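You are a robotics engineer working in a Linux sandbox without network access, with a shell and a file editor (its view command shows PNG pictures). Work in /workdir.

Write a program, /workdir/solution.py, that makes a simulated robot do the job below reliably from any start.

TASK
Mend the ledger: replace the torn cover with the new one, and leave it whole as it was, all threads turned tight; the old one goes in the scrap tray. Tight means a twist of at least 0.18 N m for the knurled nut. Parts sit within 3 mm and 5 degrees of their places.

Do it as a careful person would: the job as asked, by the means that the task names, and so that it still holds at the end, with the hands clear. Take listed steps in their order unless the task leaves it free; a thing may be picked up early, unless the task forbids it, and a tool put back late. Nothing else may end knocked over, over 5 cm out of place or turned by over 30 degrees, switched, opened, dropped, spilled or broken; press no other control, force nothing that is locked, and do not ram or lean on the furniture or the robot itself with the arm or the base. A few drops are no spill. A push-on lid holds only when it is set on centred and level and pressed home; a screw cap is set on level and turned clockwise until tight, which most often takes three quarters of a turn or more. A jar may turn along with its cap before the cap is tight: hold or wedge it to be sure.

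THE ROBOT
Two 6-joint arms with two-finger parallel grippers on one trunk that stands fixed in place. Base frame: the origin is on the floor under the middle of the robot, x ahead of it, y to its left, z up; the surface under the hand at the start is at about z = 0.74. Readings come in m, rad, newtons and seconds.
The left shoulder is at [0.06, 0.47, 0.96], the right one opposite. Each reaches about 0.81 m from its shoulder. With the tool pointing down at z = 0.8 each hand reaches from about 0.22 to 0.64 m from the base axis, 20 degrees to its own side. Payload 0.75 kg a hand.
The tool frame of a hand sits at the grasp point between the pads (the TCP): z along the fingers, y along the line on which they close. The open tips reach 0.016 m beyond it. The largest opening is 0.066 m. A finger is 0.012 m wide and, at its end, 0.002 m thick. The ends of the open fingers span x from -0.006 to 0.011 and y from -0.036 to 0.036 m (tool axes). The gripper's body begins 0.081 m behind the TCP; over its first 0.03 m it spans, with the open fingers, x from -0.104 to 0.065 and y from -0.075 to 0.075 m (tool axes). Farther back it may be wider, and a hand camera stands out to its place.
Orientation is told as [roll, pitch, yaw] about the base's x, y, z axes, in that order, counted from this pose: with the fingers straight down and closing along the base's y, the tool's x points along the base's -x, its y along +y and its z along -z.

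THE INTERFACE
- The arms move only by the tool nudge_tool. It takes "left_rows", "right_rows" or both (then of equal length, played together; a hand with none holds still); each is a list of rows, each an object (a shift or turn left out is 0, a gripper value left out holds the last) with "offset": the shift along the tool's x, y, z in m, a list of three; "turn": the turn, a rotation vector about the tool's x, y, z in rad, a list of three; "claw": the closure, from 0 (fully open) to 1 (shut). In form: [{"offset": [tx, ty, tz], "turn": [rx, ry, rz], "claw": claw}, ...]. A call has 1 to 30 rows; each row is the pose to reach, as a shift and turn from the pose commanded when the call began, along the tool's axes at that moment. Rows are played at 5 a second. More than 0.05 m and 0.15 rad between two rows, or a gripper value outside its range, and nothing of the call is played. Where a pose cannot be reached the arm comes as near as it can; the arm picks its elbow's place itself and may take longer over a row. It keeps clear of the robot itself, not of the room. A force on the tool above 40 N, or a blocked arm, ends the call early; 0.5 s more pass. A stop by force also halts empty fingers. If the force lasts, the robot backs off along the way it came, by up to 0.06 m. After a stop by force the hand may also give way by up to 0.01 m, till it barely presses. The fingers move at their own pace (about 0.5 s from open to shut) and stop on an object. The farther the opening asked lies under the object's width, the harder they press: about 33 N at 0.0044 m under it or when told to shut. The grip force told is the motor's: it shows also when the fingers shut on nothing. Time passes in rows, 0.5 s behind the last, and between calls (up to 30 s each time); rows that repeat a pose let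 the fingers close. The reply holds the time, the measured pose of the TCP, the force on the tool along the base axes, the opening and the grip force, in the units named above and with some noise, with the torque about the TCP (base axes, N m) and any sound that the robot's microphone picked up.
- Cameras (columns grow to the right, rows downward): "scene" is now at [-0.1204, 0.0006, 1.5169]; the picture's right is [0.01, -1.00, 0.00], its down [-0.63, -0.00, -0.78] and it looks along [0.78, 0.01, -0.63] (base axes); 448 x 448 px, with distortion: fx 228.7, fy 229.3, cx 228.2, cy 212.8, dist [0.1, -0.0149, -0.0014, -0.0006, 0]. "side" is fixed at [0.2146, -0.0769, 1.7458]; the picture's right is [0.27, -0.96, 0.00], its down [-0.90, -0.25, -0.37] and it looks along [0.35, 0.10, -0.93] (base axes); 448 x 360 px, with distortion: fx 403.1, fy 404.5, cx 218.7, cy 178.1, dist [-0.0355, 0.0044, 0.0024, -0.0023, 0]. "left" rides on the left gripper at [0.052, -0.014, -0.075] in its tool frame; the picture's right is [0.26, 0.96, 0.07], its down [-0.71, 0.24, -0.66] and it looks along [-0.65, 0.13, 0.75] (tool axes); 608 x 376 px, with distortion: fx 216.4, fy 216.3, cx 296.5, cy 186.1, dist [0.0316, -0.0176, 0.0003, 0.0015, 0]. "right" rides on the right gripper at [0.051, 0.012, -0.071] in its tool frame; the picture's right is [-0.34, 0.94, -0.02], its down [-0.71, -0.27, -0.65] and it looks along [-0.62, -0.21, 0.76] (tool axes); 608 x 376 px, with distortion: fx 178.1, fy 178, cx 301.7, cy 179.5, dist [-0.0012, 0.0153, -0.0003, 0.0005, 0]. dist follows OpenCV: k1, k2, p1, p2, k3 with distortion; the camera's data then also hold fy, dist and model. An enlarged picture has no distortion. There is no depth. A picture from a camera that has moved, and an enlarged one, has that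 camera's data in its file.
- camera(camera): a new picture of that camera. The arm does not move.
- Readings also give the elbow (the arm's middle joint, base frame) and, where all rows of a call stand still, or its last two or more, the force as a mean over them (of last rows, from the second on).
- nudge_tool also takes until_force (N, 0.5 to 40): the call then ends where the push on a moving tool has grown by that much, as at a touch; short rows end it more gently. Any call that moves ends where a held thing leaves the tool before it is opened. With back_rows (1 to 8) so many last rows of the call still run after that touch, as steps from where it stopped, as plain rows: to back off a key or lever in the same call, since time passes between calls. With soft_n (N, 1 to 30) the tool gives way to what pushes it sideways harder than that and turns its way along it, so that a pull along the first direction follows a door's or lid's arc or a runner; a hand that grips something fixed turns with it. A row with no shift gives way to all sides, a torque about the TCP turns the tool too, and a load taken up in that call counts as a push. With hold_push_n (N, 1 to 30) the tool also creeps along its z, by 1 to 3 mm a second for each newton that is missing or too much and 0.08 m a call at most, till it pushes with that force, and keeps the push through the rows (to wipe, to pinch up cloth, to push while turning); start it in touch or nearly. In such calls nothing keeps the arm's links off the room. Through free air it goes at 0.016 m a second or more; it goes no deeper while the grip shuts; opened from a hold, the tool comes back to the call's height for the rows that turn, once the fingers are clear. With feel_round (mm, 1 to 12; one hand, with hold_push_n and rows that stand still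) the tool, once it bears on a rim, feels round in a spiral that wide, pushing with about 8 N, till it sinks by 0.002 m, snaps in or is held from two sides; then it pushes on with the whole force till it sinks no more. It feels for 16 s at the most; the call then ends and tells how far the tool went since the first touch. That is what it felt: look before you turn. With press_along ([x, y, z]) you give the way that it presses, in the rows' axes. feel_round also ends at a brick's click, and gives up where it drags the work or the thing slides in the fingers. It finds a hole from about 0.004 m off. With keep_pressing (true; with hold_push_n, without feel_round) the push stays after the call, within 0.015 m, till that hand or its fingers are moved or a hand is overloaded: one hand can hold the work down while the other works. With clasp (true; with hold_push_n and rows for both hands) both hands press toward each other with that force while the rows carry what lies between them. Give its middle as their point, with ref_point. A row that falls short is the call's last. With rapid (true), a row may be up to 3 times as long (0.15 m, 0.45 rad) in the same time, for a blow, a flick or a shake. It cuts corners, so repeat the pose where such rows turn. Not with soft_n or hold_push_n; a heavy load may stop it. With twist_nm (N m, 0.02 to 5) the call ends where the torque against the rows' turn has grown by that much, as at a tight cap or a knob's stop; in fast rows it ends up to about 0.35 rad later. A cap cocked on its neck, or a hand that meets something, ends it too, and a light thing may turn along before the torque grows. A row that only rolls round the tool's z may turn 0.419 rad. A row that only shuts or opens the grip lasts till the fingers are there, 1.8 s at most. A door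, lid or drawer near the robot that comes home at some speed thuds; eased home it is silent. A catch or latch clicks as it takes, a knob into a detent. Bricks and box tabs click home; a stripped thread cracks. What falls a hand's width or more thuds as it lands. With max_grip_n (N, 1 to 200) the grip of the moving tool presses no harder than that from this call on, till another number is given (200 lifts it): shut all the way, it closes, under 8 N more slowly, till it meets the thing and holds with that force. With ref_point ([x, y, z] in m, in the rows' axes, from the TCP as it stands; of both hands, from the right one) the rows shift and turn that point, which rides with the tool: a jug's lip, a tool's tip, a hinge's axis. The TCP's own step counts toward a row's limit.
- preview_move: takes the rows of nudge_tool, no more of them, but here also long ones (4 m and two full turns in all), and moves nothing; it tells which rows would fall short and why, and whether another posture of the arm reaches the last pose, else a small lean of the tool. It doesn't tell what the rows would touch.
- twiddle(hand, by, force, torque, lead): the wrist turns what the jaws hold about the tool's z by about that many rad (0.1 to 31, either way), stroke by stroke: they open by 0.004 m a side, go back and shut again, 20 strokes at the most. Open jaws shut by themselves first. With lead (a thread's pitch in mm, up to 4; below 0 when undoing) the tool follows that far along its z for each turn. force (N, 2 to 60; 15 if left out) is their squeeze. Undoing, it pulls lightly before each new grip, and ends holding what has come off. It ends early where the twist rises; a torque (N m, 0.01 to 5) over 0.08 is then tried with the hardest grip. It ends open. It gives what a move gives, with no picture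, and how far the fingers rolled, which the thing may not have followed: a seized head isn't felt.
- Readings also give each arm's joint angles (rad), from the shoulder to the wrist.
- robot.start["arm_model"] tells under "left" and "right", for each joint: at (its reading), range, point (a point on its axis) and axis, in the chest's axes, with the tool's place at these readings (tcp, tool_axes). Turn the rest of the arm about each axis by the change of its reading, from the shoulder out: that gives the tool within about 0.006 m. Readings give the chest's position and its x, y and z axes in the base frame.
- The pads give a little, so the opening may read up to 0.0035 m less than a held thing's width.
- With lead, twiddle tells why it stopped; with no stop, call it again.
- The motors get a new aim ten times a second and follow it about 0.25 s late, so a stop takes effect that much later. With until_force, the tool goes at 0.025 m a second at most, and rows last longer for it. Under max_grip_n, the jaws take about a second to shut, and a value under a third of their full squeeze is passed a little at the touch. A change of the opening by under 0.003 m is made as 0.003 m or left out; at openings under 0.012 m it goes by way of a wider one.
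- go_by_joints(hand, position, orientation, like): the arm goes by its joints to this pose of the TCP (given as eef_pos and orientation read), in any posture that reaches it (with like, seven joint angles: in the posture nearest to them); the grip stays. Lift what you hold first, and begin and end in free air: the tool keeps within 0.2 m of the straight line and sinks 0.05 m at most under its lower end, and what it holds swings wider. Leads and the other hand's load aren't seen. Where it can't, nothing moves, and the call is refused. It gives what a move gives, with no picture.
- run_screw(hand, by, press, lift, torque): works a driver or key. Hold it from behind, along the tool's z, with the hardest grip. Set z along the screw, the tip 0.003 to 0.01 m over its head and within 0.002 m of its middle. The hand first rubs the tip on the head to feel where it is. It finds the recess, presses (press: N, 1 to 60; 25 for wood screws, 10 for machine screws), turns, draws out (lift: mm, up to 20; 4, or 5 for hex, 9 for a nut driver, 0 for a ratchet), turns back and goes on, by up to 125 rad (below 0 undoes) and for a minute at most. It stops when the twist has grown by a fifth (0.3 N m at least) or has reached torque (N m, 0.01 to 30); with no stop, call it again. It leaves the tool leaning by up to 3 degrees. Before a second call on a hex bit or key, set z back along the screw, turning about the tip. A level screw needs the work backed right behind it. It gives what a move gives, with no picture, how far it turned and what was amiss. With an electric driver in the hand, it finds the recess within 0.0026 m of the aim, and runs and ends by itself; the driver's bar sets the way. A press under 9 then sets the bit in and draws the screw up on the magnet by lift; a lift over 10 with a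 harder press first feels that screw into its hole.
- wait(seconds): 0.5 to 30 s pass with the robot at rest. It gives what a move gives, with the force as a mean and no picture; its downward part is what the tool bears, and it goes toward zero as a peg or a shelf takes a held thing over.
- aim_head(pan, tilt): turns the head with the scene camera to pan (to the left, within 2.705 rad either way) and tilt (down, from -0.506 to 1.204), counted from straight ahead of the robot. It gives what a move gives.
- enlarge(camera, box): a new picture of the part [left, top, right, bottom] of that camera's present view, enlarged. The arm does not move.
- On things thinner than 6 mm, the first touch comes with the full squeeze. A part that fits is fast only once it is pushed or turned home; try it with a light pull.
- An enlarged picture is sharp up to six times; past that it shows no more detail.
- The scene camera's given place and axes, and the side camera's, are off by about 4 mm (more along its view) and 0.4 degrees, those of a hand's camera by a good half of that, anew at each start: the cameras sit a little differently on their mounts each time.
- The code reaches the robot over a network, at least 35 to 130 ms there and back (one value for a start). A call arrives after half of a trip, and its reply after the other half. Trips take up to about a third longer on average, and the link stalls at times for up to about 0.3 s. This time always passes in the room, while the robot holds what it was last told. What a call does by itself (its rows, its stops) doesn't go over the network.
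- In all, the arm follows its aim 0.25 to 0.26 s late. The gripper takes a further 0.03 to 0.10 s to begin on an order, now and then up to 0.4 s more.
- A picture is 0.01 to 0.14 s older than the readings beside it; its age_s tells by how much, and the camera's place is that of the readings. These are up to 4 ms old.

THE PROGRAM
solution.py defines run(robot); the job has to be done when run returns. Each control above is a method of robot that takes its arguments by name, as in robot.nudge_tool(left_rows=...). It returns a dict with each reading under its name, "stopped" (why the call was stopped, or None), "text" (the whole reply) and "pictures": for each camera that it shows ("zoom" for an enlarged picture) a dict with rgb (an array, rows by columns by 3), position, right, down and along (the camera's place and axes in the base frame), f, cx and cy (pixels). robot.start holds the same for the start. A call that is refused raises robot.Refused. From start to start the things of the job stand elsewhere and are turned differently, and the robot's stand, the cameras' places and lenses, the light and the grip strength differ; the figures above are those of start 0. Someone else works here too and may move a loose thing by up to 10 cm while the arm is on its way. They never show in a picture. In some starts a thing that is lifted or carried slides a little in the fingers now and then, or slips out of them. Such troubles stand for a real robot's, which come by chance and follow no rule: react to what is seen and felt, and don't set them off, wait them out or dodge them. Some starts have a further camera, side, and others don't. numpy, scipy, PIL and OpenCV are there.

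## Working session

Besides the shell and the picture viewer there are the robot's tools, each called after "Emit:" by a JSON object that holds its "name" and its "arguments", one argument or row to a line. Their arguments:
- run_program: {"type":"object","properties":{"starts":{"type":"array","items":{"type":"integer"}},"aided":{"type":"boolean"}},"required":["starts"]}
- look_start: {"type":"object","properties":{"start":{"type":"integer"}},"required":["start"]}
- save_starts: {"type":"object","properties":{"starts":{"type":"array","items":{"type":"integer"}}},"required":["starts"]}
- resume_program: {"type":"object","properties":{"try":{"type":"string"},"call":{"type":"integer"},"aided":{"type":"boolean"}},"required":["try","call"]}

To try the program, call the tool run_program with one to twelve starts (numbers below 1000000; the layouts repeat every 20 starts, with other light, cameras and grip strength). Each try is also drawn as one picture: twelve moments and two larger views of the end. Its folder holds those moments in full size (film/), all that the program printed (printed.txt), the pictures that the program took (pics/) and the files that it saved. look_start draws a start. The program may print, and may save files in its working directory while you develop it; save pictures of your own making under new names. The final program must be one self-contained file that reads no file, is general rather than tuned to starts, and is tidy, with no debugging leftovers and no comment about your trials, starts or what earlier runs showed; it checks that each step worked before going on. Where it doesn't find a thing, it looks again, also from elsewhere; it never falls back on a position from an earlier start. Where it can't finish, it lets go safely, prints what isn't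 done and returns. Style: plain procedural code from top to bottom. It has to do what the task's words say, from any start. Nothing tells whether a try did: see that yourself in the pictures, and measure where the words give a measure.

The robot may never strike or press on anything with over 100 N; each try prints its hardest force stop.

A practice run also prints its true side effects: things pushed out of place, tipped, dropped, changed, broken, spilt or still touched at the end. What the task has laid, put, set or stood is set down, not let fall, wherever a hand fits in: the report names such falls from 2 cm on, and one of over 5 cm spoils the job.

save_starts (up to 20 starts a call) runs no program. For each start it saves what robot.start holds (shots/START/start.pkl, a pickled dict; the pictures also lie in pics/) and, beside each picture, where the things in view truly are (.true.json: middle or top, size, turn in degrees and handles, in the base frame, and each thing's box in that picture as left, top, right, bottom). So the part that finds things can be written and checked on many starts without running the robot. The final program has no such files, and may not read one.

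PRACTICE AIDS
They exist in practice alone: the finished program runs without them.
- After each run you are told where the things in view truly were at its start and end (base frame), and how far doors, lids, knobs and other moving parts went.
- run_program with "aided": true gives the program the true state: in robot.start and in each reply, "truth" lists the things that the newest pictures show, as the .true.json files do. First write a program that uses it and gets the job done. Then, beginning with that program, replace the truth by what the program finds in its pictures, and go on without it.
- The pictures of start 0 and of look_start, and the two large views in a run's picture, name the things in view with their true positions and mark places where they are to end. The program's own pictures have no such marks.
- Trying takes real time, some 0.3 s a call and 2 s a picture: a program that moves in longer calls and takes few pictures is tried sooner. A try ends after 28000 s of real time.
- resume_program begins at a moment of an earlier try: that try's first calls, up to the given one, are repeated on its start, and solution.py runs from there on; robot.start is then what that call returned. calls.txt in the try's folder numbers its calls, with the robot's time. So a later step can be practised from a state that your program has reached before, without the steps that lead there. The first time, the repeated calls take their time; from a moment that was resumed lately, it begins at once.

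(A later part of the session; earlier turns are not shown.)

```bash
cd /workdir/dev; cat src/a_geometry.py src/b_shapes.py src/c_vision.py
```

```text
"""Mend the ledger: swap its torn cover for the new one and screw it shut again.

Poses are 4 x 4 matrices in the base frame. The frame of a cover and of the
ledger lies under the middle of the spine, with x along the spine, y toward the
free edge of the board and z up.
"""
import cv2
import numpy as np
from scipy.linalg import expm
from scipy.optimize import least_squares
from scipy.spatial.transform import Rotation

UP = np.array([0.0, 0.0, 1.0])


# ---------------------------------------------------------------- geometry

def pose_of(shift=(0, 0, 0), turn=(0, 0, 0)):
    pose = np.eye(4)
    pose[:3, :3] = cv2.Rodrigues(np.array(turn, float))[0]
    pose[:3, 3] = shift
    return pose


def at(x=0.0, y=0.0, z=0.0):
    return pose_of((x, y, z))


def about(x=0.0, y=0.0, z=0.0):
    return pose_of(turn=(x, y, z))


def inv(pose):
    return np.linalg.inv(pose)


def norm(vectors):
    return np.linalg.norm(vectors, axis=-1)


def unit(vectors):
    return vectors / (norm(vectors)[..., None] + 1e-12)


def carry(pose, points):
    return np.asarray(points) @ pose[:3, :3].T + pose[:3, 3]


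def turn_of(pose):
    return Rotation.from_matrix(pose[:3, :3]).as_rotvec()


def yaw_of(pose):
    return np.arctan2(pose[1, 0], pose[0, 0])


def tilt_of(pose):
    return np.arccos(np.clip(pose[2, 2], -1, 1))


def wrap(angle):
    return (angle + np.pi) % (2 * np.pi) - np.pi


def level(pose):
    return at(*pose[:3, 3]) @ about(z=yaw_of(pose))


def between(first, last, share):
    step = inv(first) @ last
    return first @ pose_of(share * step[:3, 3], share * turn_of(step))


DOWN = about(y=np.pi)


# ---------------------------------------------------------------- the things

POST_X = (-0.062, 0.062)
BLOCK_TOP = 0.031
SPINE_TOP = 0.016
NUT_TOP = 0.0145
THREAD_START = 0.0055
POST_TIP = 0.0095
TRAY_RIM = 0.0375
COVER_MIDDLE = (0.0, 0.064, 0.0)

GREY = (140, 140, 140)
BRASS = (205, 160, 45)
RED = (125, 35, 42)
BROWN = (138, 102, 76)
CREAM = (190, 172, 135)


def block(x0, x1, y0, y1, z0, z1):
    return np.array([(x, y, z) for x in (x0, x1) for y in (y0, y1) for z in (z0, z1)])


def drum(radius, z0, z1):
    angles = np.arange(32) * np.pi / 16
    return np.array([(radius * np.cos(a), radius * np.sin(a), z) for a in angles for z in (z0, z1)])


def cover_shape(board, border, label, spine, patches):
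    top = 0.004
    parts = [(block(-0.1125, 0.1125, 0.0, 0.144, 0, top), board, 1),
             (block(-0.102, 0.102, 0.026, 0.134, top, top), border, 0),
             (block(-0.0931, 0.0932, 0.0351, 0.125, top, top), board, 0.5),
             (block(-0.0598, -0.0392, 0.0426, 0.1175, top, top), label, 1)]
    parts += [(np.array([(x, y, top) for x, y in patch]), label, 0) for patch in patches]
    parts += [(block(-0.1121, 0.1121, -0.016, 0.016, 0, SPINE_TOP), spine, 1),
              (block(-0.1121, 0.1121, 0.016, 0.0165, top, SPINE_TOP), spine, 0)]
    parts += [(drum(0.0036, SPINE_TOP, SPINE_TOP) + (x, 0, 0), (22, 18, 18), 1) for x in POST_X]
    return parts


# A shape is a list of convex parts from the bottom up: corners, colour, weight of its outline.
SHAPES = {
    "tray": [(block(-0.14, 0.14, -0.112, 0.112, 0, TRAY_RIM), (108, 108, 109), 0.1),
             (block(-0.14, 0.14, -0.112, 0.112, TRAY_RIM, TRAY_RIM), GREY, 0.5),
             (block(-0.137, 0.137, -0.109, 0.109, TRAY_RIM, TRAY_RIM), (108, 108, 109), 1)],
    "new": cover_shape(RED, (175, 100, 62), (228, 222, 210), (62, 54, 54), []),
    "torn": cover_shape(BROWN, (148, 120, 80), CREAM, (114, 95, 82),
                        [[(0.1125, 0.144), (0.1125, 0.075), (0.01, 0.144)],
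                         [(-0.1125, 0.144), (-0.1125, 0.108), (-0.07, 0.144)]]),
    "ledger": [(block(-0.1125, 0.1125, -0.016, 0.144, 0, 0.004), (95, 35, 45), 0.5),
               (block(-0.109, 0.109, -0.0157, 0.139, 0.004, BLOCK_TOP), (185, 175, 158), 0.5)],
}
for index in (0, 1):
    for kind, foot in (("tip", 0.0), ("post", -SPINE_TOP)):
        SHAPES[f"{kind}{index}"] = [(np.vstack([drum(0.003, foot, 0.0075), drum(0.00185, 0, POST_TIP)]), BRASS, 0.4)]
    SHAPES[f"nut{index}"] = [(np.vstack([drum(0.0133, 0.0005, 0.0118), drum(0.0113, 0, NUT_TOP)]), BRASS, 0.4)]

place = {}
size = {name: np.ones(3) for name in SHAPES}

LABELS = {"tray": "scrap tray", "new": "new cover", "torn": "torn cover", "ledger": "ledger",
          "post0": "first post", "post1": "second post", "tip0": "first post's tip", "tip1": "second post's tip",
          "nut0": "first nut", "nut1": "second nut"}


# ---------------------------------------------------------------- seeing

def tone(colour):
    return np.log(np.asarray(colour, np.float32) + 15)


def view_of(picture):
    """A picture with its lens and the camera's pose as they are told."""
    pose = np.eye(4)
    pose[:3] = np.transpose([picture[key] for key in ("right", "down", "along", "position")])
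    return {"tone": tone(picture["rgb"]), "pose": pose, "dist": picture.get("dist", [0] * 5),
            "focal": np.array([picture["f"], picture.get("fy", picture["f"])]),
            "middle": np.array([picture["cx"], picture["cy"]]),
            "clear": np.pad(np.ones(np.subtract(picture["rgb"].shape[:2], 6), np.float32), 3)}


def pixels(view, points, pose=None):
    local = carry(inv(view["pose"] if pose is None else pose), points)
    depth = np.maximum(local[..., 2], 0.35 * np.hypot(local[..., 0], local[..., 1]))
    x, y = local[..., 0] / depth, local[..., 1] / depth
    k1, k2, p1, p2, k3 = view["dist"]
    r = np.minimum(x * x + y * y, 3.0)
    swell = 1 + r * (k1 + r * (k2 + r * k3))
    bent = np.stack([x * swell + 2 * p1 * x * y + p2 * (r + 2 * x * x),
                     y * swell + 2 * p2 * x * y + p1 * (r + 2 * y * y)], -1)
    return bent * view["focal"] + view["middle"]


def sample(image, spots):
    spots = spots.astype(np.float32)
    return cv2.remap(image, spots[..., 0], spots[..., 1], cv2.INTER_LINEAR)


def shadow(points, eye, height):
    """Where the sight lines through the points meet a level plane."""
    drop = np.maximum(eye[2] - points[..., 2:], 0.002)
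    return eye[:2] + (points[..., :2] - eye[:2]) * (eye[2] - height) / drop


def outlines(places, eye):
    """The outline of each part as the eye sees it, in the order in which they cover each other."""
    found = []
    for name in sorted(places, key=lambda n: places[n][2, 3] + 0.003 * n.startswith("nut")):
        for corners, colour, weight in SHAPES[name]:
            corners = carry(places[name], corners * size[name])
            hull = cv2.convexHull(shadow(corners, eye, eye[2] - 1).astype(np.float32), returnPoints=False)
            found.append((name, corners[hull[:, 0]], tone(colour), weight))
    return found


def expected_edges(view, names, places):
    """Points on the visible outlines of the named things, with the change of colour across each."""
    eye = view["pose"][:3, 3]
    parts = outlines(places, eye)
    rows = []
    for number, (name, ring, _, weight) in enumerate(parts):
        if name in names and weight:
            steps = np.roll(ring, -1, 0) - ring
            run = np.r_[0, np.cumsum(norm(steps))]
            gap = max(7 * norm(ring.mean(0) - eye) / view["focal"][0], run[-1] / 160)
            marks = np.arange(gap / 2, run[-1], gap)
            side = np.searchsorted(run, marks) - 1
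            along = unit(steps)[side]
            rows.append(np.c_[ring[side] + along * (marks - run[side])[:, None], along,
                              np.tile([number, weight], (len(marks), 1))])
    rows = np.vstack(rows)
    points, along, owner = rows[:, :3], rows[:, 3:6], rows[:, 6].astype(int)
    outward = unit(np.cross(points - eye, along))
    pixel = norm(points - eye)[:, None] / view["focal"][0]
    rays = np.array([points - 0.3 * pixel * outward, points + 2 * pixel * outward]) - eye
    seen = np.full(rays.shape[:2], -1)
    for number, (_, ring, _, _) in enumerate(parts):
        walls = np.cross(ring - eye, np.roll(ring, -1, 0) - ring)
        seen[(rays @ walls.T <= 0).all(-1)] = number
    colours = np.array([part[2] for part in parts] + [tone(GREY)])
    change = colours[seen[1]] - colours[owner]
    shiny = (colours[owner] == tone(BRASS)).all(1)
    change[shiny] -= change[shiny].mean(1, keepdims=True)
    spots = pixels(view, points)
    ahead = unit(pixels(view, points + 1e-4 * along) - spots)
    keep = ((seen[0] == owner) & (seen[1] < owner) & (norm(change) > 0.12)
            & (unit(points - eye) @ view["pose"][:3, 2] > 0.55) & (sample(view["clear"], spots[None])[0] > 0.99))
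    edges = {"point": points, "along": along, "change": change, "weight": rows[:, 7],
             "normal": np.c_[-ahead[:, 1], ahead[:, 0]], "pixel": pixel[:, 0],
             "name": np.array([part[0] for part in parts])[owner]}
    return {key: value[keep] for key, value in edges.items()}


def freedom(pose, shifts=(0, 0, 0), turns=(0, 0, 0), stretches=()):
    """The ways in which a thing may be off, along the axes of the pose, each at its likely extent."""
    ways = [np.diag([*stretch, 0.0]) for stretch in stretches]
    for axis, shift, turn in zip(np.eye(3), shifts, turns):
        sliding, turning = np.zeros((2, 4, 4))
        sliding[:3, 3] = shift * axis
        turning[:3, :3] = turn * np.cross(np.eye(3), axis)
        ways += [way for way in (sliding, turning) if way.any()]
    return [pose @ way @ inv(pose) for way in ways]


def moved(places, names, ways, amounts):
    motion = expm(np.tensordot(amounts, ways, 1))
    return {name: motion @ pose if name in names else pose for name, pose in places.items()}


def narrow_down(score, sway, spread):
    """Search by ever tighter random trials; score is told how many pixels the trials still scatter."""
    chance = np.random.default_rng(0)
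    best = np.zeros(len(spread))
    for count in (1500, 800, 600, 400, 400, 300, 300, 300, 300, 300):
        scatter = np.sqrt((sway @ spread * sway).sum(1).mean())
        if scatter < 0.8:
            break
        trials = chance.multivariate_normal(best, spread, count)
        elite = trials[np.argsort(-score(trials, scatter))[:25]]
        best, spread = elite[:6].mean(0), np.cov(elite.T) + 0.12 * spread
    return best


def sway_of(view, edges, ways):
    """How many pixels each way moves each edge point across its edge."""
    points = edges["point"]
    return np.transpose([((pixels(view, points + 0.01 * carry(way, points)) - pixels(view, points))
                          * edges["normal"]).sum(1) / 0.01 for way in ways])


def likeness(change, wanted):
    return 2 * (change * wanted).sum(-1) / (norm(change) ** 2 + norm(wanted) ** 2 + 0.02)


def fit_colours(view, edges, ways):
    """The coarse stage: bring the right colours to the two sides of each edge."""
    edges = {key: value[::1 + len(value) // 130] for key, value in edges.items()}
    pixel = np.median(edges["pixel"])

    def score(trials, scatter):
        reach = max(min(0.7 * scatter, 0.008 / pixel), 2)
        motions = np.tensordot(trials, ways, 1)
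        motions = np.eye(4) + motions + motions @ motions / 2
        spots = pixels(view, edges["point"] @ motions[:, :3, :3].transpose(0, 2, 1) + motions[:, None, :3, 3])
        outside, inside = spots + reach * edges["normal"], spots - reach * edges["normal"]
        image = cv2.GaussianBlur(view["tone"], (0, 0), 0.4 * reach)
        alike = likeness(sample(image, outside) - sample(image, inside), edges["change"])
        clear = sample(view["clear"], outside) * sample(view["clear"], inside)
        return (alike * clear + 0.2 * (1 - clear)).mean(1) - 0.003 * norm(trials) ** 2

    return narrow_down(score, sway_of(view, edges, ways), np.eye(len(ways)))


def edge_strength(view, edges, span):
    """How sharply the colour changes the expected way, by half pixels across each edge."""
    offsets = np.arange(-span - 0.75, span + 0.8, 0.5)
    normal = edges["normal"][:, None]
    lines = pixels(view, edges["point"])[:, None] + normal * offsets[:, None]
    profile = np.exp([sample(view["tone"], lines + k * normal[..., ::-1] * (1, -1)) for k in range(-2, 3)]).mean(0)
    profile /= cv2.blur(profile, (17, 1))
    slope = ((profile[:, 3:] - profile[:, :-3]) * unit(edges["change"])[:, None]).sum(-1)
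    return slope / (0.02 + 0.1 * norm(edges["change"])[:, None])


def fit_lines(view, edges, ways):
    """The middle stage: lay as many edge points as possible on sharp edges nearby."""
    span = 20
    strength = np.maximum(edge_strength(view, edges, span), 0).astype(np.float32)
    strength = strength ** 2 / (strength ** 2 + 4)
    sway = sway_of(view, edges, ways)
    weights = np.sqrt(edges["weight"])

    def score(trials, scatter):
        width = 1 + 2 * int(0.7 * scatter)
        wide = cv2.blur(cv2.dilate(strength, np.ones((1, width))), (width, 1))
        columns = np.clip(np.rint(2 * (trials @ sway.T + span)), 0, 4 * span).astype(int)
        return wide[np.arange(len(sway)), columns] @ weights / weights.sum() - 0.002 * norm(trials) ** 2

    return narrow_down(score, sway, inv(np.eye(len(ways)) + sway.T @ sway / len(sway) / 3 ** 2))


def match_edges(view, edges, span):
    """For each edge point, how many pixels off the picture's edge lies, and whether there is one."""
    strength = edge_strength(view, edges, span + 0.5)
    offsets = np.arange(-span, span + 0.1, 0.5)
    before, peak, after = strength[:, :-2], strength[:, 1:-1], strength[:, 2:]
    merit = peak * (peak > 1) * (peak >= before) * (peak > after) * np.exp(-(offsets / span) ** 2)
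    pick = np.arange(len(peak)), merit.argmax(1)
    bend = np.minimum(before[pick] + after[pick] - 2 * peak[pick], -1e-6)
    found = merit[pick] > 0
    return np.where(found, offsets[pick[1]] + 0.25 * (before[pick] - after[pick]) / bend, span), found


def edge_noise(edges):
    return np.hypot(0.45, 0.00015 / edges["pixel"])


def fit(views, names, ways, places):
    """Move the named things together till their outlines lie on those in the pictures.

    Returns the new places, the share of the expected edge points that were found, and their number.
    """
    amounts = np.zeros(len(ways))
    for stage in (fit_colours, fit_lines):
        edges = expected_edges(views[0], names, moved(places, names, ways, amounts))
        if len(edges["point"]) < 6:
            return places, 0.0, 0
        amounts += stage(views[0], edges, ways)
    for span in (4, 3, 3):
        rows = []
        for view in views:
            edges = expected_edges(view, names, moved(places, names, ways, amounts))
            if len(edges["point"]):
                gaps, found = match_edges(view, edges, span)
                rows.append(np.c_[np.c_[sway_of(view, edges, ways), gaps] / edge_noise(edges)[:, None],
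                                  found, edges["weight"], edges["along"][:, :2]])
        if not rows:
            return places, 0.0, 0
        rows = np.vstack(rows)
        sway, (gaps, found, weights), along = rows[:, :-5], rows[:, -5:-2].T, rows[:, -2:]
        step = np.zeros(len(ways))
        for width in (span, 0.7 * span, 2, 2):
            trust = sway.T * 0.3 * found * weights / (1 + ((gaps - sway @ step) / width) ** 2) ** 2
            step = np.linalg.solve(trust @ sway + np.eye(len(ways)), trust @ gaps - amounts)
        amounts += step
    matched = found * (abs(gaps - sway @ step) < 2.2)
    share = np.average(matched, weights=weights)
    extent = np.eye(2) + along.T * weights @ along
    table['weakest'] = np.linalg.eigvals(inv(extent) @ (share * np.eye(2) + along.T * weights * matched @ along)).real.min()
    return moved(places, names, ways, amounts), share, weights.sum()


def accept(places):
    """Take over fitted places; a stretch in them goes into the thing's size."""
    for name, pose in places.items():
        stretch = norm(pose[:3, :3].T)
        size[name] = size[name] * stretch
        place[name] = pose_of(pose[:3, 3], turn_of(pose[:3, :3] / stretch))
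```

```bash
cd /workdir/dev; cat src/f_find.py src/g_calibrate.py; cat mk.py wrap.py ed.py s.sh v.py
```

```text
# ---------------------------------------------------------------- finding things

CELL = 0.004
MAP_CORNER = np.array([0.16, -0.72])
MAP_SHAPE = (180, 360)
table = {"height": 0.74, "scene fix": np.eye(4)}
whole_views = {}


def corners_of(names, places=place):
    return np.vstack([carry(places[name], corners * size[name]) for name in names for corners, _, _ in SHAPES[name]])


def snap(robot, camera, points=None):
    """A new view from a camera; given some points, enlarged around those."""
    if points is None:
        picture = robot.camera(camera=camera)["pictures"][camera]
    else:
        whole = whole_views[camera]
        pose = None if camera == "scene" else camera_pose(camera, {**whole, "read": read_pose(camera)}, flaws[camera])
        spots, frame = pixels(whole, points, pose), np.array(whole["clear"].shape[::-1])
        half = frame * np.clip((0.58 * np.ptp(spots, axis=0) / frame).max() + 0.01, 1 / 12, 1 / 2)
        middle = np.clip((spots.min(0) + spots.max(0)) / 2, half, frame - half)
        box = [int(edge) for edge in np.r_[middle - half, middle + half]]
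        picture = robot.enlarge(camera=camera, box=box)["pictures"]["zoom"]
    if camera == "scene":
        view = view_of(picture)
        view["pose"] = table["scene fix"] @ view["pose"]
    else:
        view = hand_view(camera, picture)
    if points is None:
        whole_views[camera] = view
    return view


def paint(image, ring, value):
    cells = (shadow(ring, table["view"]["pose"][:3, 3], table["height"]) - MAP_CORNER) / CELL
    cv2.fillConvexPoly(image, np.rint(cells[:, ::-1]).astype(np.int32), value)


def survey(robot):
    """Join two scene pictures into a view straight down, and map its colours against the bare table's."""
    whole = snap(robot, "scene")
    eye = whole["pose"][:3, 3]
    cells = (np.stack(np.indices(np.multiply(MAP_SHAPE, 2)), -1) - 0.5) * CELL / 2 + MAP_CORNER
    points = np.dstack([cells, np.full(cells.shape[:2], table["height"])])
    colours = sample(whole["tone"], pixels(whole, points))
    x, y = cells[..., 0] - 0.5, cells[..., 1]
    middle = (abs(x) < 0.14) & (abs(y) < 0.55)
    for side in (y < 0, y >= 0):
        view = snap(robot, "scene", points[middle & side])
        spots = pixels(view, points)
        sharp, inside = sample(view["tone"], spots), side & (sample(view["clear"], spots) > 0.99)
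        colours[inside] = sharp[inside] + np.median((colours - sharp)[inside & middle], 0)
    focal = 2 * (eye[2] - table["height"]) / CELL
    cy, cx = 2 * (eye[:2] - MAP_CORNER) / CELL + 0.5
    view = view_of({"rgb": np.exp(colours) - 15, "position": eye, "right": (0, 1, 0), "down": (1, 0, 0),
                    "along": -UP, "f": focal, "cx": cx, "cy": cy})
    terms = np.dstack([x ** 0, x, y, x * y, y * y])
    shade = np.median(colours[middle], 0)
    for limit in (0.3, 0.2, 0.12):
        bare = middle & (norm(colours - shade) < limit)
        shade = terms @ np.linalg.lstsq(terms[bare], colours[bare], rcond=None)[0]
    colours = cv2.resize(np.float32(colours - shade), MAP_SHAPE[::-1])
    bare = bare_table(colours, middle[::2, ::2])
    top = cv2.fillConvexPoly(np.zeros_like(bare), cv2.convexHull(cv2.findNonZero(bare)), 1)
    table.update(view=view, map=colours, bare=bare, top=cv2.dilate(top, np.ones((3, 3))))


def bare_table(colours, middle):
    """The wide, smooth patches of the table's own colour."""
    soft = cv2.blur(colours, (3, 3))
    light = soft.mean(-1)
    smooth = norm(cv2.morphologyEx(soft, cv2.MORPH_GRADIENT, np.ones((3, 3)))) < 0.2
    plain = np.uint8(smooth & (norm(soft - light[..., None]) < 0.18) & (abs(light + 0.08) < 0.3))
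    _, patches, stats, _ = cv2.connectedComponentsWithStats(cv2.erode(plain, np.ones((3, 3))))
    wide = [k for k in np.unique(patches[middle]) if k and stats[k, cv2.CC_STAT_AREA] > 150
            and norm(np.median(soft[patches == k], 0)) < 0.25]
    return cv2.dilate(np.uint8(np.isin(patches, wide)), np.ones((5, 5)))


def likely_poses(layout, above):
    """Where on the map the edges of a set of things show best, leaving out what the things above hide."""
    view, home = table["view"], np.array([0.5, 0.0])
    shown = np.ones(MAP_SHAPE, np.float32)
    for _, ring, _, _ in outlines({name: place[name] for name in above}, view["pose"][:3, 3]):
        paint(shown, ring, 0)
    shown = cv2.erode(shown, np.ones((3, 3)))
    votes, found = {}, []
    for yaw in np.arange(0, 2 * np.pi, np.pi / 36):
        places = {name: at(*home, table["height"]) @ about(z=yaw) @ pose for name, pose in layout.items()}
        edges = expected_edges(view, layout, places)
        cells = np.rint((home - shadow(edges["point"], view["pose"][:3, 3], table["height"])) / CELL).astype(int)
        score = np.zeros(MAP_SHAPE, np.float32)
        for cell, normal, wanted, weight in zip(cells, edges["normal"], edges["change"], edges["weight"]):
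            across = np.rint(1.3 * normal[::-1]).astype(int)
            key = (*across, *wanted)
            if key not in votes:
                change = np.roll(table["map"], -across, (0, 1)) - np.roll(table["map"], across, (0, 1))
                votes[key] = (cv2.blur(cv2.dilate(likeness(change, wanted), np.ones((3, 3))), (3, 3)) - 0.4) * shown
            score += np.roll(votes[key], cell, (0, 1)) * np.float32(weight ** 0.5)
        middle = corners_of(layout, places)[:8, :2].mean(0)
        score *= np.roll(table["top"], np.rint((home - middle) / CELL).astype(int), (0, 1))
        peaks = np.argwhere((score == cv2.dilate(score, np.ones((11, 11)))) & (score > 0.01 * len(cells)))
        found += [(score[tuple(cell)] / len(cells), *(MAP_CORNER + cell * CELL), yaw) for cell in peaks]
    poses = []
    for _, x, y, yaw in sorted(found, reverse=True)[:200]:
        if all(norm(pose[:2, 3] - (x, y)) + 0.1 * abs(wrap(yaw - yaw_of(pose))) > 0.035 for pose in poses):
            poses.append(at(x, y, table["height"]) @ about(z=yaw))
    return poses[:20]


def hue_error(names, places):
    """How far the map's hues are from those that these things would show."""
    model = np.zeros(MAP_SHAPE + (4,), np.float32)
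    for name, ring, colour, _ in outlines(places, table["view"]["pose"][:3, 3]):
        paint(model, ring, [*(colour - tone(GREY)).tolist(), float(name in names)])
    error = (model[..., :3] - table["map"])[model[..., 3] > 0]
    return norm(error - error.mean(1, keepdims=True)).mean() if len(error) else 1.0


def search(robot, layout, above=(), rise=0.004, lean=0.015, stretches=()):
    """Find a rigid set of things anywhere on the surveyed table, and confirm it close up."""
    names = list(layout)

    def refined(view, places, doubt):
        pose = places[names[0]]
        pose = at(*corners_of(names[:1], places).mean(0)[:2], pose[2, 3]) @ about(z=yaw_of(pose))
        return fit([view], names, freedom(pose, (doubt, doubt, rise), (lean, lean, 8 * doubt), stretches), places)

    tries = [refined(table["view"], {**place, **{name: pose @ layout[name] for name in names}}, 0.008)
             for pose in likely_poses(layout, above)]
    tries = [(places, (share - 0.2 - hue_error(names, places)) * np.sqrt(count)) for places, share, count in tries]
    for places, _ in sorted(tries, key=lambda entry: -entry[1])[:3]:
        view = snap(robot, "scene", corners_of(names, places))
        places, share, count = refined(view, places, 0.004)
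        if share > 0.55 and count > 8 and hue_error(names, places) < 0.5:
            accept(places)
            return view
    return None


def on_ledger(name):
    """The pose of a part of the whole ledger in the ledger's frame."""
    scale = size["ledger"][0]
    if name in ("torn", "new"):
        return at(z=scale * BLOCK_TOP)
    if name == "ledger":
        return at()
    return at(scale * POST_X[int(name[-1])], 0, scale * (BLOCK_TOP + SPINE_TOP))

# ---------------------------------------------------------------- getting ready

book = ["ledger", "torn", "nut0", "nut1"]

# Hand poses round a thing: outward, sideways, up, and then the turns about these axes.
VANTAGES = [(-0.02, 0, 0.15, 0, 0.2, 0), (0.02, 0, 0.08, 0, 0, 1.3), (0, -0.08, 0.09, -0.35, 0, 0.4),
            (-0.04, 0, 0.07, 0, -0.3, 0), (0, 0.08, 0.09, 0.35, 0, -0.4), (0.02, 0, 0.07, 0, 0, -1.3),
            (0.02, 0, 0.11, 0, 0, -2.6), (-0.02, 0, 0.09, 0, 0.35, 0), (-0.1, 0, 0.17, 0, 0.1, 0),
            (-0.02, 0.08, 0.11, -0.3, 0.15, -0.4), (-0.02, -0.08, 0.11, 0.3, 0.15, 0.4)]


def reach_of(hand, points):
    """How far points lie from a shoulder, seen from above."""
    return norm((points - carry(pose_of(flaws[hand][:3], flaws[hand][3:6]), SHOULDER[hand]))[..., :2])


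def overreach(hand, pose):
    """How far the wrist would lie beyond the arm's easy reach."""
    return norm(wrist_from_shoulder(hand, inv(pose_of(flaws[hand][:3], flaws[hand][3:6])) @ pose)) - 0.585


def within_reach(hand, pose):
    inward = -unit(wrist_from_shoulder(hand, pose) * (1, 1, 0))
    return pose_of(1.1 * max(overreach(hand, pose), 0) * inward) @ pose


def steady_view(robot, hand):
    act(robot.wait, seconds=0.5)
    return snap(robot, hand)


def calibrate(robot, hand, spot, groups):
    """Look at the things from many sides to learn how the arm's readings are off."""
    names = list(dict.fromkeys(name for members, _ in groups for name in members))
    middle = within_reach(hand, facing(hand, spot)) @ DOWN @ at(x=-0.03)
    views = []
    for x, y, z, roll, pitch, yaw in VANTAGES:
        travel(robot, hand, within_reach(hand, middle @ at(x, y, z) @ about(roll, pitch) @ about(z=yaw) @ DOWN))
        views.append(steady_view(robot, hand))
    flaws[hand] = np.zeros(len(FLAW_SPREAD))
    for shift, turn in ((0.008, 0.045), (0.002, 0.008)):
        for view in views:
            view["pose"] = camera_pose(hand, view, flaws[hand])
        seen = [sight for sight in (sightings(view, names, shift, turn) for view in views) if sight]
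        if len(seen) < 7:
            return False
        misses = solve_flaws(hand, seen, groups)
    return sum(miss < 0.7 for miss in misses) >= 8


def find(robot, layout, above=(), **doubts):
    """Search the table for things, and again with the head turned if they don't show."""
    for pan in (None, -0.3, 0.3, 0.0):
        if pan is not None:
            act(robot.aim_head, pan=pan, tilt=0.9)
            survey(robot)
        view = search(robot, layout, above, **doubts)
        if view:
            return view
    raise Trouble(f"can't find the {LABELS[next(iter(layout))]}")


def overview(robot):
    """Take the hands out of the scene camera's way and survey the table."""
    for hand in SHOULDER:
        park(robot, hand)
    act(robot.aim_head, pan=0, tilt=0.9)
    survey(robot)


def ready_right(robot):
    """Find the ledger and the new cover, their size and the table's height, and calibrate the right arm."""
    overview(robot)
    view = find(robot, {name: on_ledger(name) for name in book}, rise=0, stretches=[(0.04, 0.04, 0.04)])
    size["new"] = size["ledger"]
    find(robot, {"new": at()}, book, lean=0)
    both, before = book + ["new"], place["ledger"]
    groups = [(book, freedom(place["ledger"], (0.002, 0.002, 0.002), (0.01, 0.01, 0.005))),
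              (["new"], freedom(place["new"], (0.003, 0.003, 0.003), (0, 0, 0.005))),
              (both, freedom(place["ledger"], stretches=[(0.012, 0.012, 0.012)]))]
    if not calibrate(robot, "right", carry(before, (0, 0, 0.06)), groups):
        raise Trouble("the right hand's pictures don't agree with each other")
    size.update(dict.fromkeys(["post0", "post1", "tip0", "tip1"], size["ledger"]))
    table["height"] = place["new"][2, 3]
    table["home"] = on_table(place["ledger"])
    seen, _, _ = fit([view], book, freedom(place["ledger"], (0.005, 0.003, 0.007)), place)
    table["scene fix"] = place["ledger"] @ inv(seen["ledger"]) @ table["scene fix"]


def ready_left(robot):
    """Find the scrap tray and calibrate the left arm over it."""
    overview(robot)
    stretches = [(0.04, 0, 0), (0, 0.04, 0)]
    find(robot, {"tray": at()}, book + ["new"], rise=0, lean=0, stretches=stretches)
    groups = [(["tray"], freedom(place["tray"], (0.003, 0.003, 0.001), (0, 0, 0.01), np.divide(stretches, 4))),
              (book, freedom(place["ledger"], (0, 0, 0.0001)))]
    if not calibrate(robot, "left", carry(place["tray"], (0, 0, 0.07)) - (0, 0.05, 0), groups):
        raise Trouble("the left hand's pictures don't agree with each other")

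# mk.py [exp.py|-|final] [run start call]
import sys,glob,pickle
src=''.join(open(f).read() for f in sorted(glob.glob('/workdir/dev/src/*.py')))
a=sys.argv[1:] or ['-']
if a[0]!='final':
    res=None
    if len(a)>1:
        L=pickle.load(open(f'/workdir/runs/{int(a[1]):03d}_start{a[2]}/log.pkl','rb')); res='/workdir/dev/resume.pkl'
        pickle.dump(L[int(a[3])][3],open(res,'wb')); print(L[int(a[3])][0],L[int(a[3])][2].get('t'))
    src+=open('/workdir/dev/wrap.py').read()+f'RESUME={res!r}\nRESUME_N={int(a[3]) if res else 0}\n'
    if a[0]!='-': src+=open('/workdir/dev/'+a[0]).read()
compile(src,'s','exec')
open('/workdir/solution.py','w').write(src.rstrip()+'\n')

# ================= dev wrapper
import pickle as _pk, copy as _cp, traceback as _tb, time as _tm, os as _os, sys as _sys
np.set_printoptions(precision=4,suppress=True,linewidth=200)
LOG=[]; TRUTH={}
def dbg(*a):
    with open('dbg.txt','a') as f: print(len(LOG)-1,f"t{readings.get('t',0):.0f}",*a,file=f)
def _state():
    G=globals()
    return _cp.deepcopy({k:G[k] for k in('place','size','flaws','command','book','held','done') if k in G}|{'table':{k:v for k,v in table.items() if k in('height','scene fix','home')}})
class _Proxy:
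    def __init__(s,r): s._r=r; s.start=r.start; s.Refused=r.Refused
    def __getattr__(s,n):
        def f(**kw):
            LOG[-1][3]=_state()
            r=getattr(s._r,n)(**kw)
            r['who']='>'.join(f.name for f in _tb.extract_stack() if f.name in _NAMES); LOG.append([n,kw,dict(r),None]); del r['who']
            if r.get('truth'): TRUTH['t']=r['truth']
            if r.get('stopped'): dbg('STOP',r['stopped'].replace('; the commanded pose is now the measured one','.')[11:])
            x={k:v for k,v in r.items() if not k.startswith(('left','right','chest','head','stopped')) and k not in('text','pictures','truth','t','stopped')}
            if x and n not in('camera','enlarge'): dbg('EXTRA',x)
            return r
        return f
def _draw(view,names,places):
    im=np.clip(np.exp(view['tone'])-15,0,255).astype(np.uint8).copy()
    e=expected_edges(view,names,places)
    if len(e['point']):
        g,f=match_edges(view,e,3)
        for p,gg,ff in zip(pixels(view,e['point']),g/edge_noise(e),f):
            cv2.circle(im,tuple((p*16).astype(int)),14,(0,255,0) if ff and abs(gg)<2.2 else (0,120,255) if ff else (255,0,255),-1,cv2.LINE_AA,4)
    return im
_fit=fit
def fit(views,names,ways,places):
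    r=_fit(views,names,ways,places); who=_sys._getframe(1).f_code.co_name
    if who!='sightings' and views[0] is not table.get('view'):
        n=list(names)[0]; d=inv(places[n])@r[0][n]
        dbg('  fit',n+'+'*(len(names)>1),f'{r[1]:.2f}/{table.get("weakest",0):.2f} {r[2]:.0f} d',(d[:3,3]*1e3).round(1),np.degrees(turn_of(d)).round(1),'->',(r[0][n][:3,3]*1e3).round(1),round(np.degrees(yaw_of(r[0][n])),1),round(np.degrees(tilt_of(r[0][n])),1))
        _os.makedirs('fits',exist_ok=True); cv2.imwrite(f'fits/{len(LOG)-1:04d}_{n}.jpg',np.hstack([_draw(v,names,r[0]) for v in views])[...,::-1])
    return r
_solve=solve_flaws
def solve_flaws(hand,seen,groups):
    m=_solve(hand,seen,groups); dbg('cal',hand,np.round([s['share'] for s in seen],2),np.round(m,2),'\n    ',(flaws[hand]/FLAW_SPREAD).round(1),size['new'][0].round(4)); return m
def rshow(h,tag='',goal=None):
    r=readings; H=hand_pose(h)
    dbg(tag,(H[:3,3]*1e3).round(1),'' if goal is None else f'miss {(miss_of(h,goal)[:3]*1e3).round(1)} {np.degrees(miss_of(h,goal)[3:]).round(1)}','q6',r[h+'_joint angles'][6],'F',r[h+'_ft_force'],'M',r[h+'_moment'],'w',r[h+'_gripper_width'],r[h+'_grasp_force'])
def tshow(robot,*names):
    robot.camera(camera='scene')
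    dbg('    TRUE',*[f"{t['name'][:4]} {t.get('centre',t.get('top'))} {t['yaw']:.0f} {t.get('tilt')};" for t in TRUTH.get('t',[]) if t['name'] in names])
_NAMES={k for k,v in globals().items() if callable(v) and not k.startswith('_')}-{'run','act','play','follow'}
def _traced(f):
    def g(robot,*a,**k):
        dbg('STEP',f.__name__,*[x for x in a if isinstance(x,(int,str))],*[f'{(x[:2,3]*1e3).round()} {np.degrees(yaw_of(x)):.0f}' for x in a if isinstance(x,np.ndarray) and x.ndim==2],*[x for x in a if isinstance(x,tuple) and len(x)==2])
        return f(robot,*a,**k)
    return g
for _n in ('shift_ledger','slide_new_cover','spin_down','tighten','lay_aside','regain','right_nut'):
    if _n in globals(): globals()[_n]=_traced(globals()[_n])
STEPS[:]=[(s[0],_traced(s[1]),*s[2:]) for s in STEPS]
Trouble.__init__=lambda s,m: dbg('TROUBLE',m,'>'.join(f.name for f in _tb.extract_stack() if f.name in _NAMES))
_run=globals().get('run')
def run(robot):
    LOG.extend([['old',{},{},None] for _ in range(RESUME_N)]); LOG.append(['start',{},robot.start,None]); readings.update(robot.start); t0=_tm.time()
    if RESUME:
        st=_pk.load(open(RESUME,'rb'))
        for k,v in st.items():
            g=globals()[k]
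            if isinstance(g,list): g[:]=v
            else: g.update(v)
        for c in ('left','right','scene'): snap(_Proxy(robot),c)
    try: (globals().get('experiment') or _run)(_Proxy(robot))
    except Exception as e: dbg('EXC',repr(e),[(f.name,f.line[:60]) for f in _tb.extract_tb(e.__traceback__)[-4:]]); print(repr(e))
    dbg('END real',round(_tm.time()-t0),'cpu',round(_tm.process_time()))
    for e in LOG:
        for p in (e[2].get('pictures') or {}).values(): p['rgb']=cv2.imencode('.png',p['rgb'])[1]
    _pk.dump(LOG,open('log.pkl','wb'))
def sub(f,*pairs):
    p='/workdir/dev/'+(f if '.' in f else 'src/'+[x for x in __import__('os').listdir('/workdir/dev/src') if x.startswith(f+'_')][0]); s=open(p).read()
    for a,b in zip(pairs[::2],pairs[1::2]):
        assert a in s,(f,a); s=s.replace(a,b)
    open(p,'w').write(s)
def put(name,text):
    """replace top-level function name by text ('' removes)"""
    import glob,re
    for p in glob.glob('/workdir/dev/src/*.py'):
        s=open(p).read(); m=re.search(r'^def '+name+r'\(.*?(?=^\S|\Z)',s,re.S|re.M)
        if m:
            s=s[:m.start()]+(text.strip('\n')+'\n\n\n' if text else '')+s[m.end():]
            open(p,'w').write(s.rstrip()+'\n'); return
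    raise KeyError(name)
#!/bin/bash
# s.sh run [starts]: short summary
r=$(printf %03d $1); shift
for d in $(if [ $# = 0 ]; then ls -d /workdir/runs/${r}_*; else for s in $@; do echo /workdir/runs/${r}_start$s; done; fi); do echo "== ${d##*/}"
grep -E 'STEP|STOP|END|TROU|EX' $d/dbg.txt | sed -E 's/ t[0-9]+ / /; s/STEP //; s/the (right|left) hand was stopped.*measured one//; s/STOP row ([0-9]+) \(right hand\): the torque grew.*/tw\1/' | grep -vE 'ready_|make_room$' | cut -c1-160 | tr '\n' '|'; echo; done
# v.py run start first last : print calls
from lib import *
r,s,a,b=map(int,sys.argv[1:5]); L=load(r,s); pat=sys.argv[5] if len(sys.argv)>5 else ''
import re
last={}
for i in range(a,min(b+1,len(L))):
    n,kw,rep,_=L[i]
    if n=='old': continue
    restore(L,i); who=rep.get('who','')
    h='left' if 'left_rows' in kw or kw.get('hand')=='left' else 'right'
    if n in('nudge_tool','go_by_joints') and re.search(pat,who):
        H=hand_pose(h)
        print(i,'>'.join(who.split('>')[-2:]),h[0],(H[:3,3]*1e3).round(1),'F',np.round(rep[h+'_ft_force']).astype(int),'Mz',rep[h+'_moment'][2],'w',round(rep[h+'_gripper_width']*1e3,1),'STOP' if rep['stopped'] else '')
    k=0; out=[]
    for t in rep.get('truth') or []:
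        if t['name'] in('back board','new cover','torn cover','knurled nut') or (t['name']=='scrap tray' and 'top' in t):
            c=np.r_[np.array(t.get('centre',t.get('top')))*1e3,0 if 'nut' in t['name'] else t['yaw'],t.get('tilt') or 0]
            if not any(abs(c-o).max()<2.5 for o in last.get(t['name'],[])):
                last[t['name']]=(last.get(t['name'],[])+[c])[-3 if 'nut' in t['name'] else -1:]; out.append(f"{t['name'][:4]} {c.round().astype(int)}")
    if out: print('   ',i,'TRUE',*out)
```

```bash
cd /workdir; ls; ls dev
```

```text
dev
lay.py
mont.py
pics
runs
shots
solution.py
start0
Tnew.pkl
base.py
cal9.pkl
e1.py
e2.py
e3.py
e4.py
e5.py
e6.py
ed.py
lib.py
mk.py
off.py
old_j_steps.py
resume.pkl
s.sh
sol.py
src
t.py
t1.py
t2.py
t3.py
t4.py
t5.py
t6.py
t7.py
true5.pkl
v.py
vj.py
wrap.py
x1.py
x2.py
x3.py
x4.py
x5.py
x6.py
```

```bash
cd /workdir/dev; ./s.sh 24; cat lib.py vj.py; grep -n "STOP" /workdir/runs/024_start5/dbg.txt; tail -5 /workdir/runs/024_start5/calls.txt
```

```text
== 024_start0
90 slide_new_cover (0.0, 0.0)|114 shift_ledger [ 486. -194.] -10|136 take_nut_off 0|188 lay_aside right|194 take_nut_off 1|244 lay_aside right|250 scrap_torn_cover|275 TROUBLE the fingers don't have the torn cover scrap_torn_cover>hand_over>take_cover>grip>check_grip|275 EXC Trouble("the fingers don't have the torn cover") [('hand_over', 'take_cover(robot, "left", "torn", END_GRIP, END_PITCH, rise='), ('take_cover', 'grip(ro|275 END real 426 cpu 34|
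== 024_start14
90 slide_new_cover (0.05, 0.0)|99 STOP row 19 (right hand): the held thing left the tool.|99 TROUBLE  make_room>slide_new_cover>glide|99 EXC Trouble('') [('slide_new_cover', 'glide(robot, "right", *(holding_at("right", pose) for pose i'), ('glide', 'return follow(robot, hand, path, **options)'|99 END real 96 cpu 20|
== 024_start2
90 slide_new_cover (-0.025, 0.15)|114 take_nut_off 0|160 lay_aside right|166 take_nut_off 1|227 STOP row 12 (right hand): the held thing left the tool.|227 TROUBLE  take_nut_off>unscrew>roll|227 EXC Trouble('') [('unscrew', 'roll(robot, grip_spot(name), -STROKE, width=0)'), ('roll', 'return follow(robot, "right", path, rapid=pace > 0.12, **opt'), ('|227 END real 324 cpu 27|
== 024_start5
90 shift_ledger [ 470. -141.] 10|112 slide_new_cover (0.0, 0.0)|137 shift_ledger [ 438. -165.] -3|159 take_nut_off 0|208 lay_aside right|214 take_nut_off 1|263 lay_aside right|268 scrap_torn_cover|306 fit_new_cover|336 put_nut_on 0|375 spin_down nut0|379 tw7|379 tighten nut0|389 spin_down nut0|399 TROUBLE the fingers don't have the first nut put_nut_on>spin_down>check_grip|399 EXC Trouble("the fingers don't have the first nut") [('put_nut_on', 'spin_down(robot, name)'), ('g', 'return f(robot,*a,**k)'), ('spin_down', 'check_grip("r|399 END real 532 cpu 42|
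import glob,pickle,time,sys
src=''.join(open(f).read() for f in sorted(glob.glob('/workdir/dev/src/*.py')))
open('/workdir/dev/sol.py','w').write(src)
sys.dont_write_bytecode=True
import sol
from sol import *
from off import load,pics,mont,Image
np.set_printoptions(precision=4,suppress=True,linewidth=200)
def true_places(T,sizes=True):
    g=lambda n:[t for t in T if t['name']==n]
    out={}
    s=(g('torn cover')+g('new cover'))[0]['size'][1]/0.225
    if sizes:
        for n in size: size[n]=np.ones(3)*s
    for n,k in(('torn cover','torn'),('new cover','new')):
        for t in g(n): out[k]=at(*t['centre'])@about(z=np.radians(t['yaw']+90))@at(0,-0.064*s,-0.008*s)
    for t in g('back board'): out['ledger']=at(*t['centre'])@about(z=np.radians(t['yaw']+90))@at(0,-0.064*s,-t['size'][2]/2)
    for i,t in enumerate(sorted(g('knurled nut'),key=lambda t:t['centre'][0])): out[f'nut{i}']=at(*t['centre'])@at(z=-0.0075*s)
    for t in g('scrap tray'):
        if 'top' in t:
            out['tray']=at(*t['top'])@at(z=-0.004)@about(z=np.radians(t['yaw']+90))
            if sizes: size['tray']=np.array([t['size'][1]/0.274,t['size'][0]/0.218,1])
    return out
def draw(view,names,places=None,sc=2,span=3):
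    places=place if places is None else places
    im=np.clip(np.exp(view['tone'])-15,0,255); im[view['clear']<.5]+=(0,0,50); im=cv2.resize(np.clip(im,0,255).astype(np.uint8),None,fx=sc,fy=sc,interpolation=cv2.INTER_CUBIC)
    e=expected_edges(view,names,places)
    if len(e['point']):
        g,f=match_edges(view,e,span)
        for p,gg,ff in zip(pixels(view,e['point']),g,f):
            cv2.circle(im,tuple((((p+.5)*sc-.5)*16).astype(int)),18,(0,255,0) if ff and abs(gg)<1 else (0,120,255) if ff else (255,0,255),-1,cv2.LINE_AA,4)
    return im
def hv(L,i,hand):
    for e in L[:i]:
        readings.update({k:v for k,v in e[2].items() if k.startswith(('left_','right_'))})
    return hand_view(hand,list(L[i][2]['pictures'].values())[0])
def rgb(view):
    im=np.clip(np.exp(view['tone'])-15,0,255); im[view['clear']<.5]+=(0,0,60); return im
def restore(L,i):
    for e in L[:i+1]:
        readings.update({k:v for k,v in e[2].items() if k.startswith(('left_','right_'))})
    st=L[i][3] or L[i-1][3]
    for k,v in st.items():
        g=getattr(sol,k)
        if isinstance(g,list): g[:]=v
        else:
            if k!='table': g.clear()
            g.update(v)
def wire(view,names,places=None,sc=1):
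    places=place if places is None else places
    im=cv2.resize(np.clip(rgb(view),0,255).astype(np.uint8),None,fx=sc,fy=sc,interpolation=cv2.INTER_CUBIC)
    for n,ring,_,_ in outlines({n:places[n] for n in names},view['pose'][:3,3]):
        cv2.polylines(im,[(((pixels(view,ring)+.5)*sc-.5)*16).astype(np.int32)],True,(0,255,255),1,cv2.LINE_AA,4)
    return im
from lib import *
r,s,a,b=map(int,sys.argv[1:5]); L=load(r,s); prev=None
for i in range(a,b+1):
    if 'right_rows' not in L[i][1] and L[i][1].get('hand')!='right': continue
    restore(L,i); q=joints_for('right',read_pose('right')); c=joints_for('right',command['right'])
    print(i,L[i][2]['who'].split('>')[-1][:6],(hand_pose('right')[:3,3]*1e3).round(1),'lead',((c-q+sag(q))*1e3).round().astype(int),'dq',None if prev is None else ((q-prev)[:5]*1e3).round().astype(int),round(opening('right')*1e3,1)); prev=q
77:379 t564 STOP row 7 (right hand): the torque grew by the amount asked.
395 595.5 s nudge_tool
396 596.9 s nudge_tool
397 605.8 s nudge_tool
398 613.9 s nudge_tool
399 614.9 s nudge_tool
```

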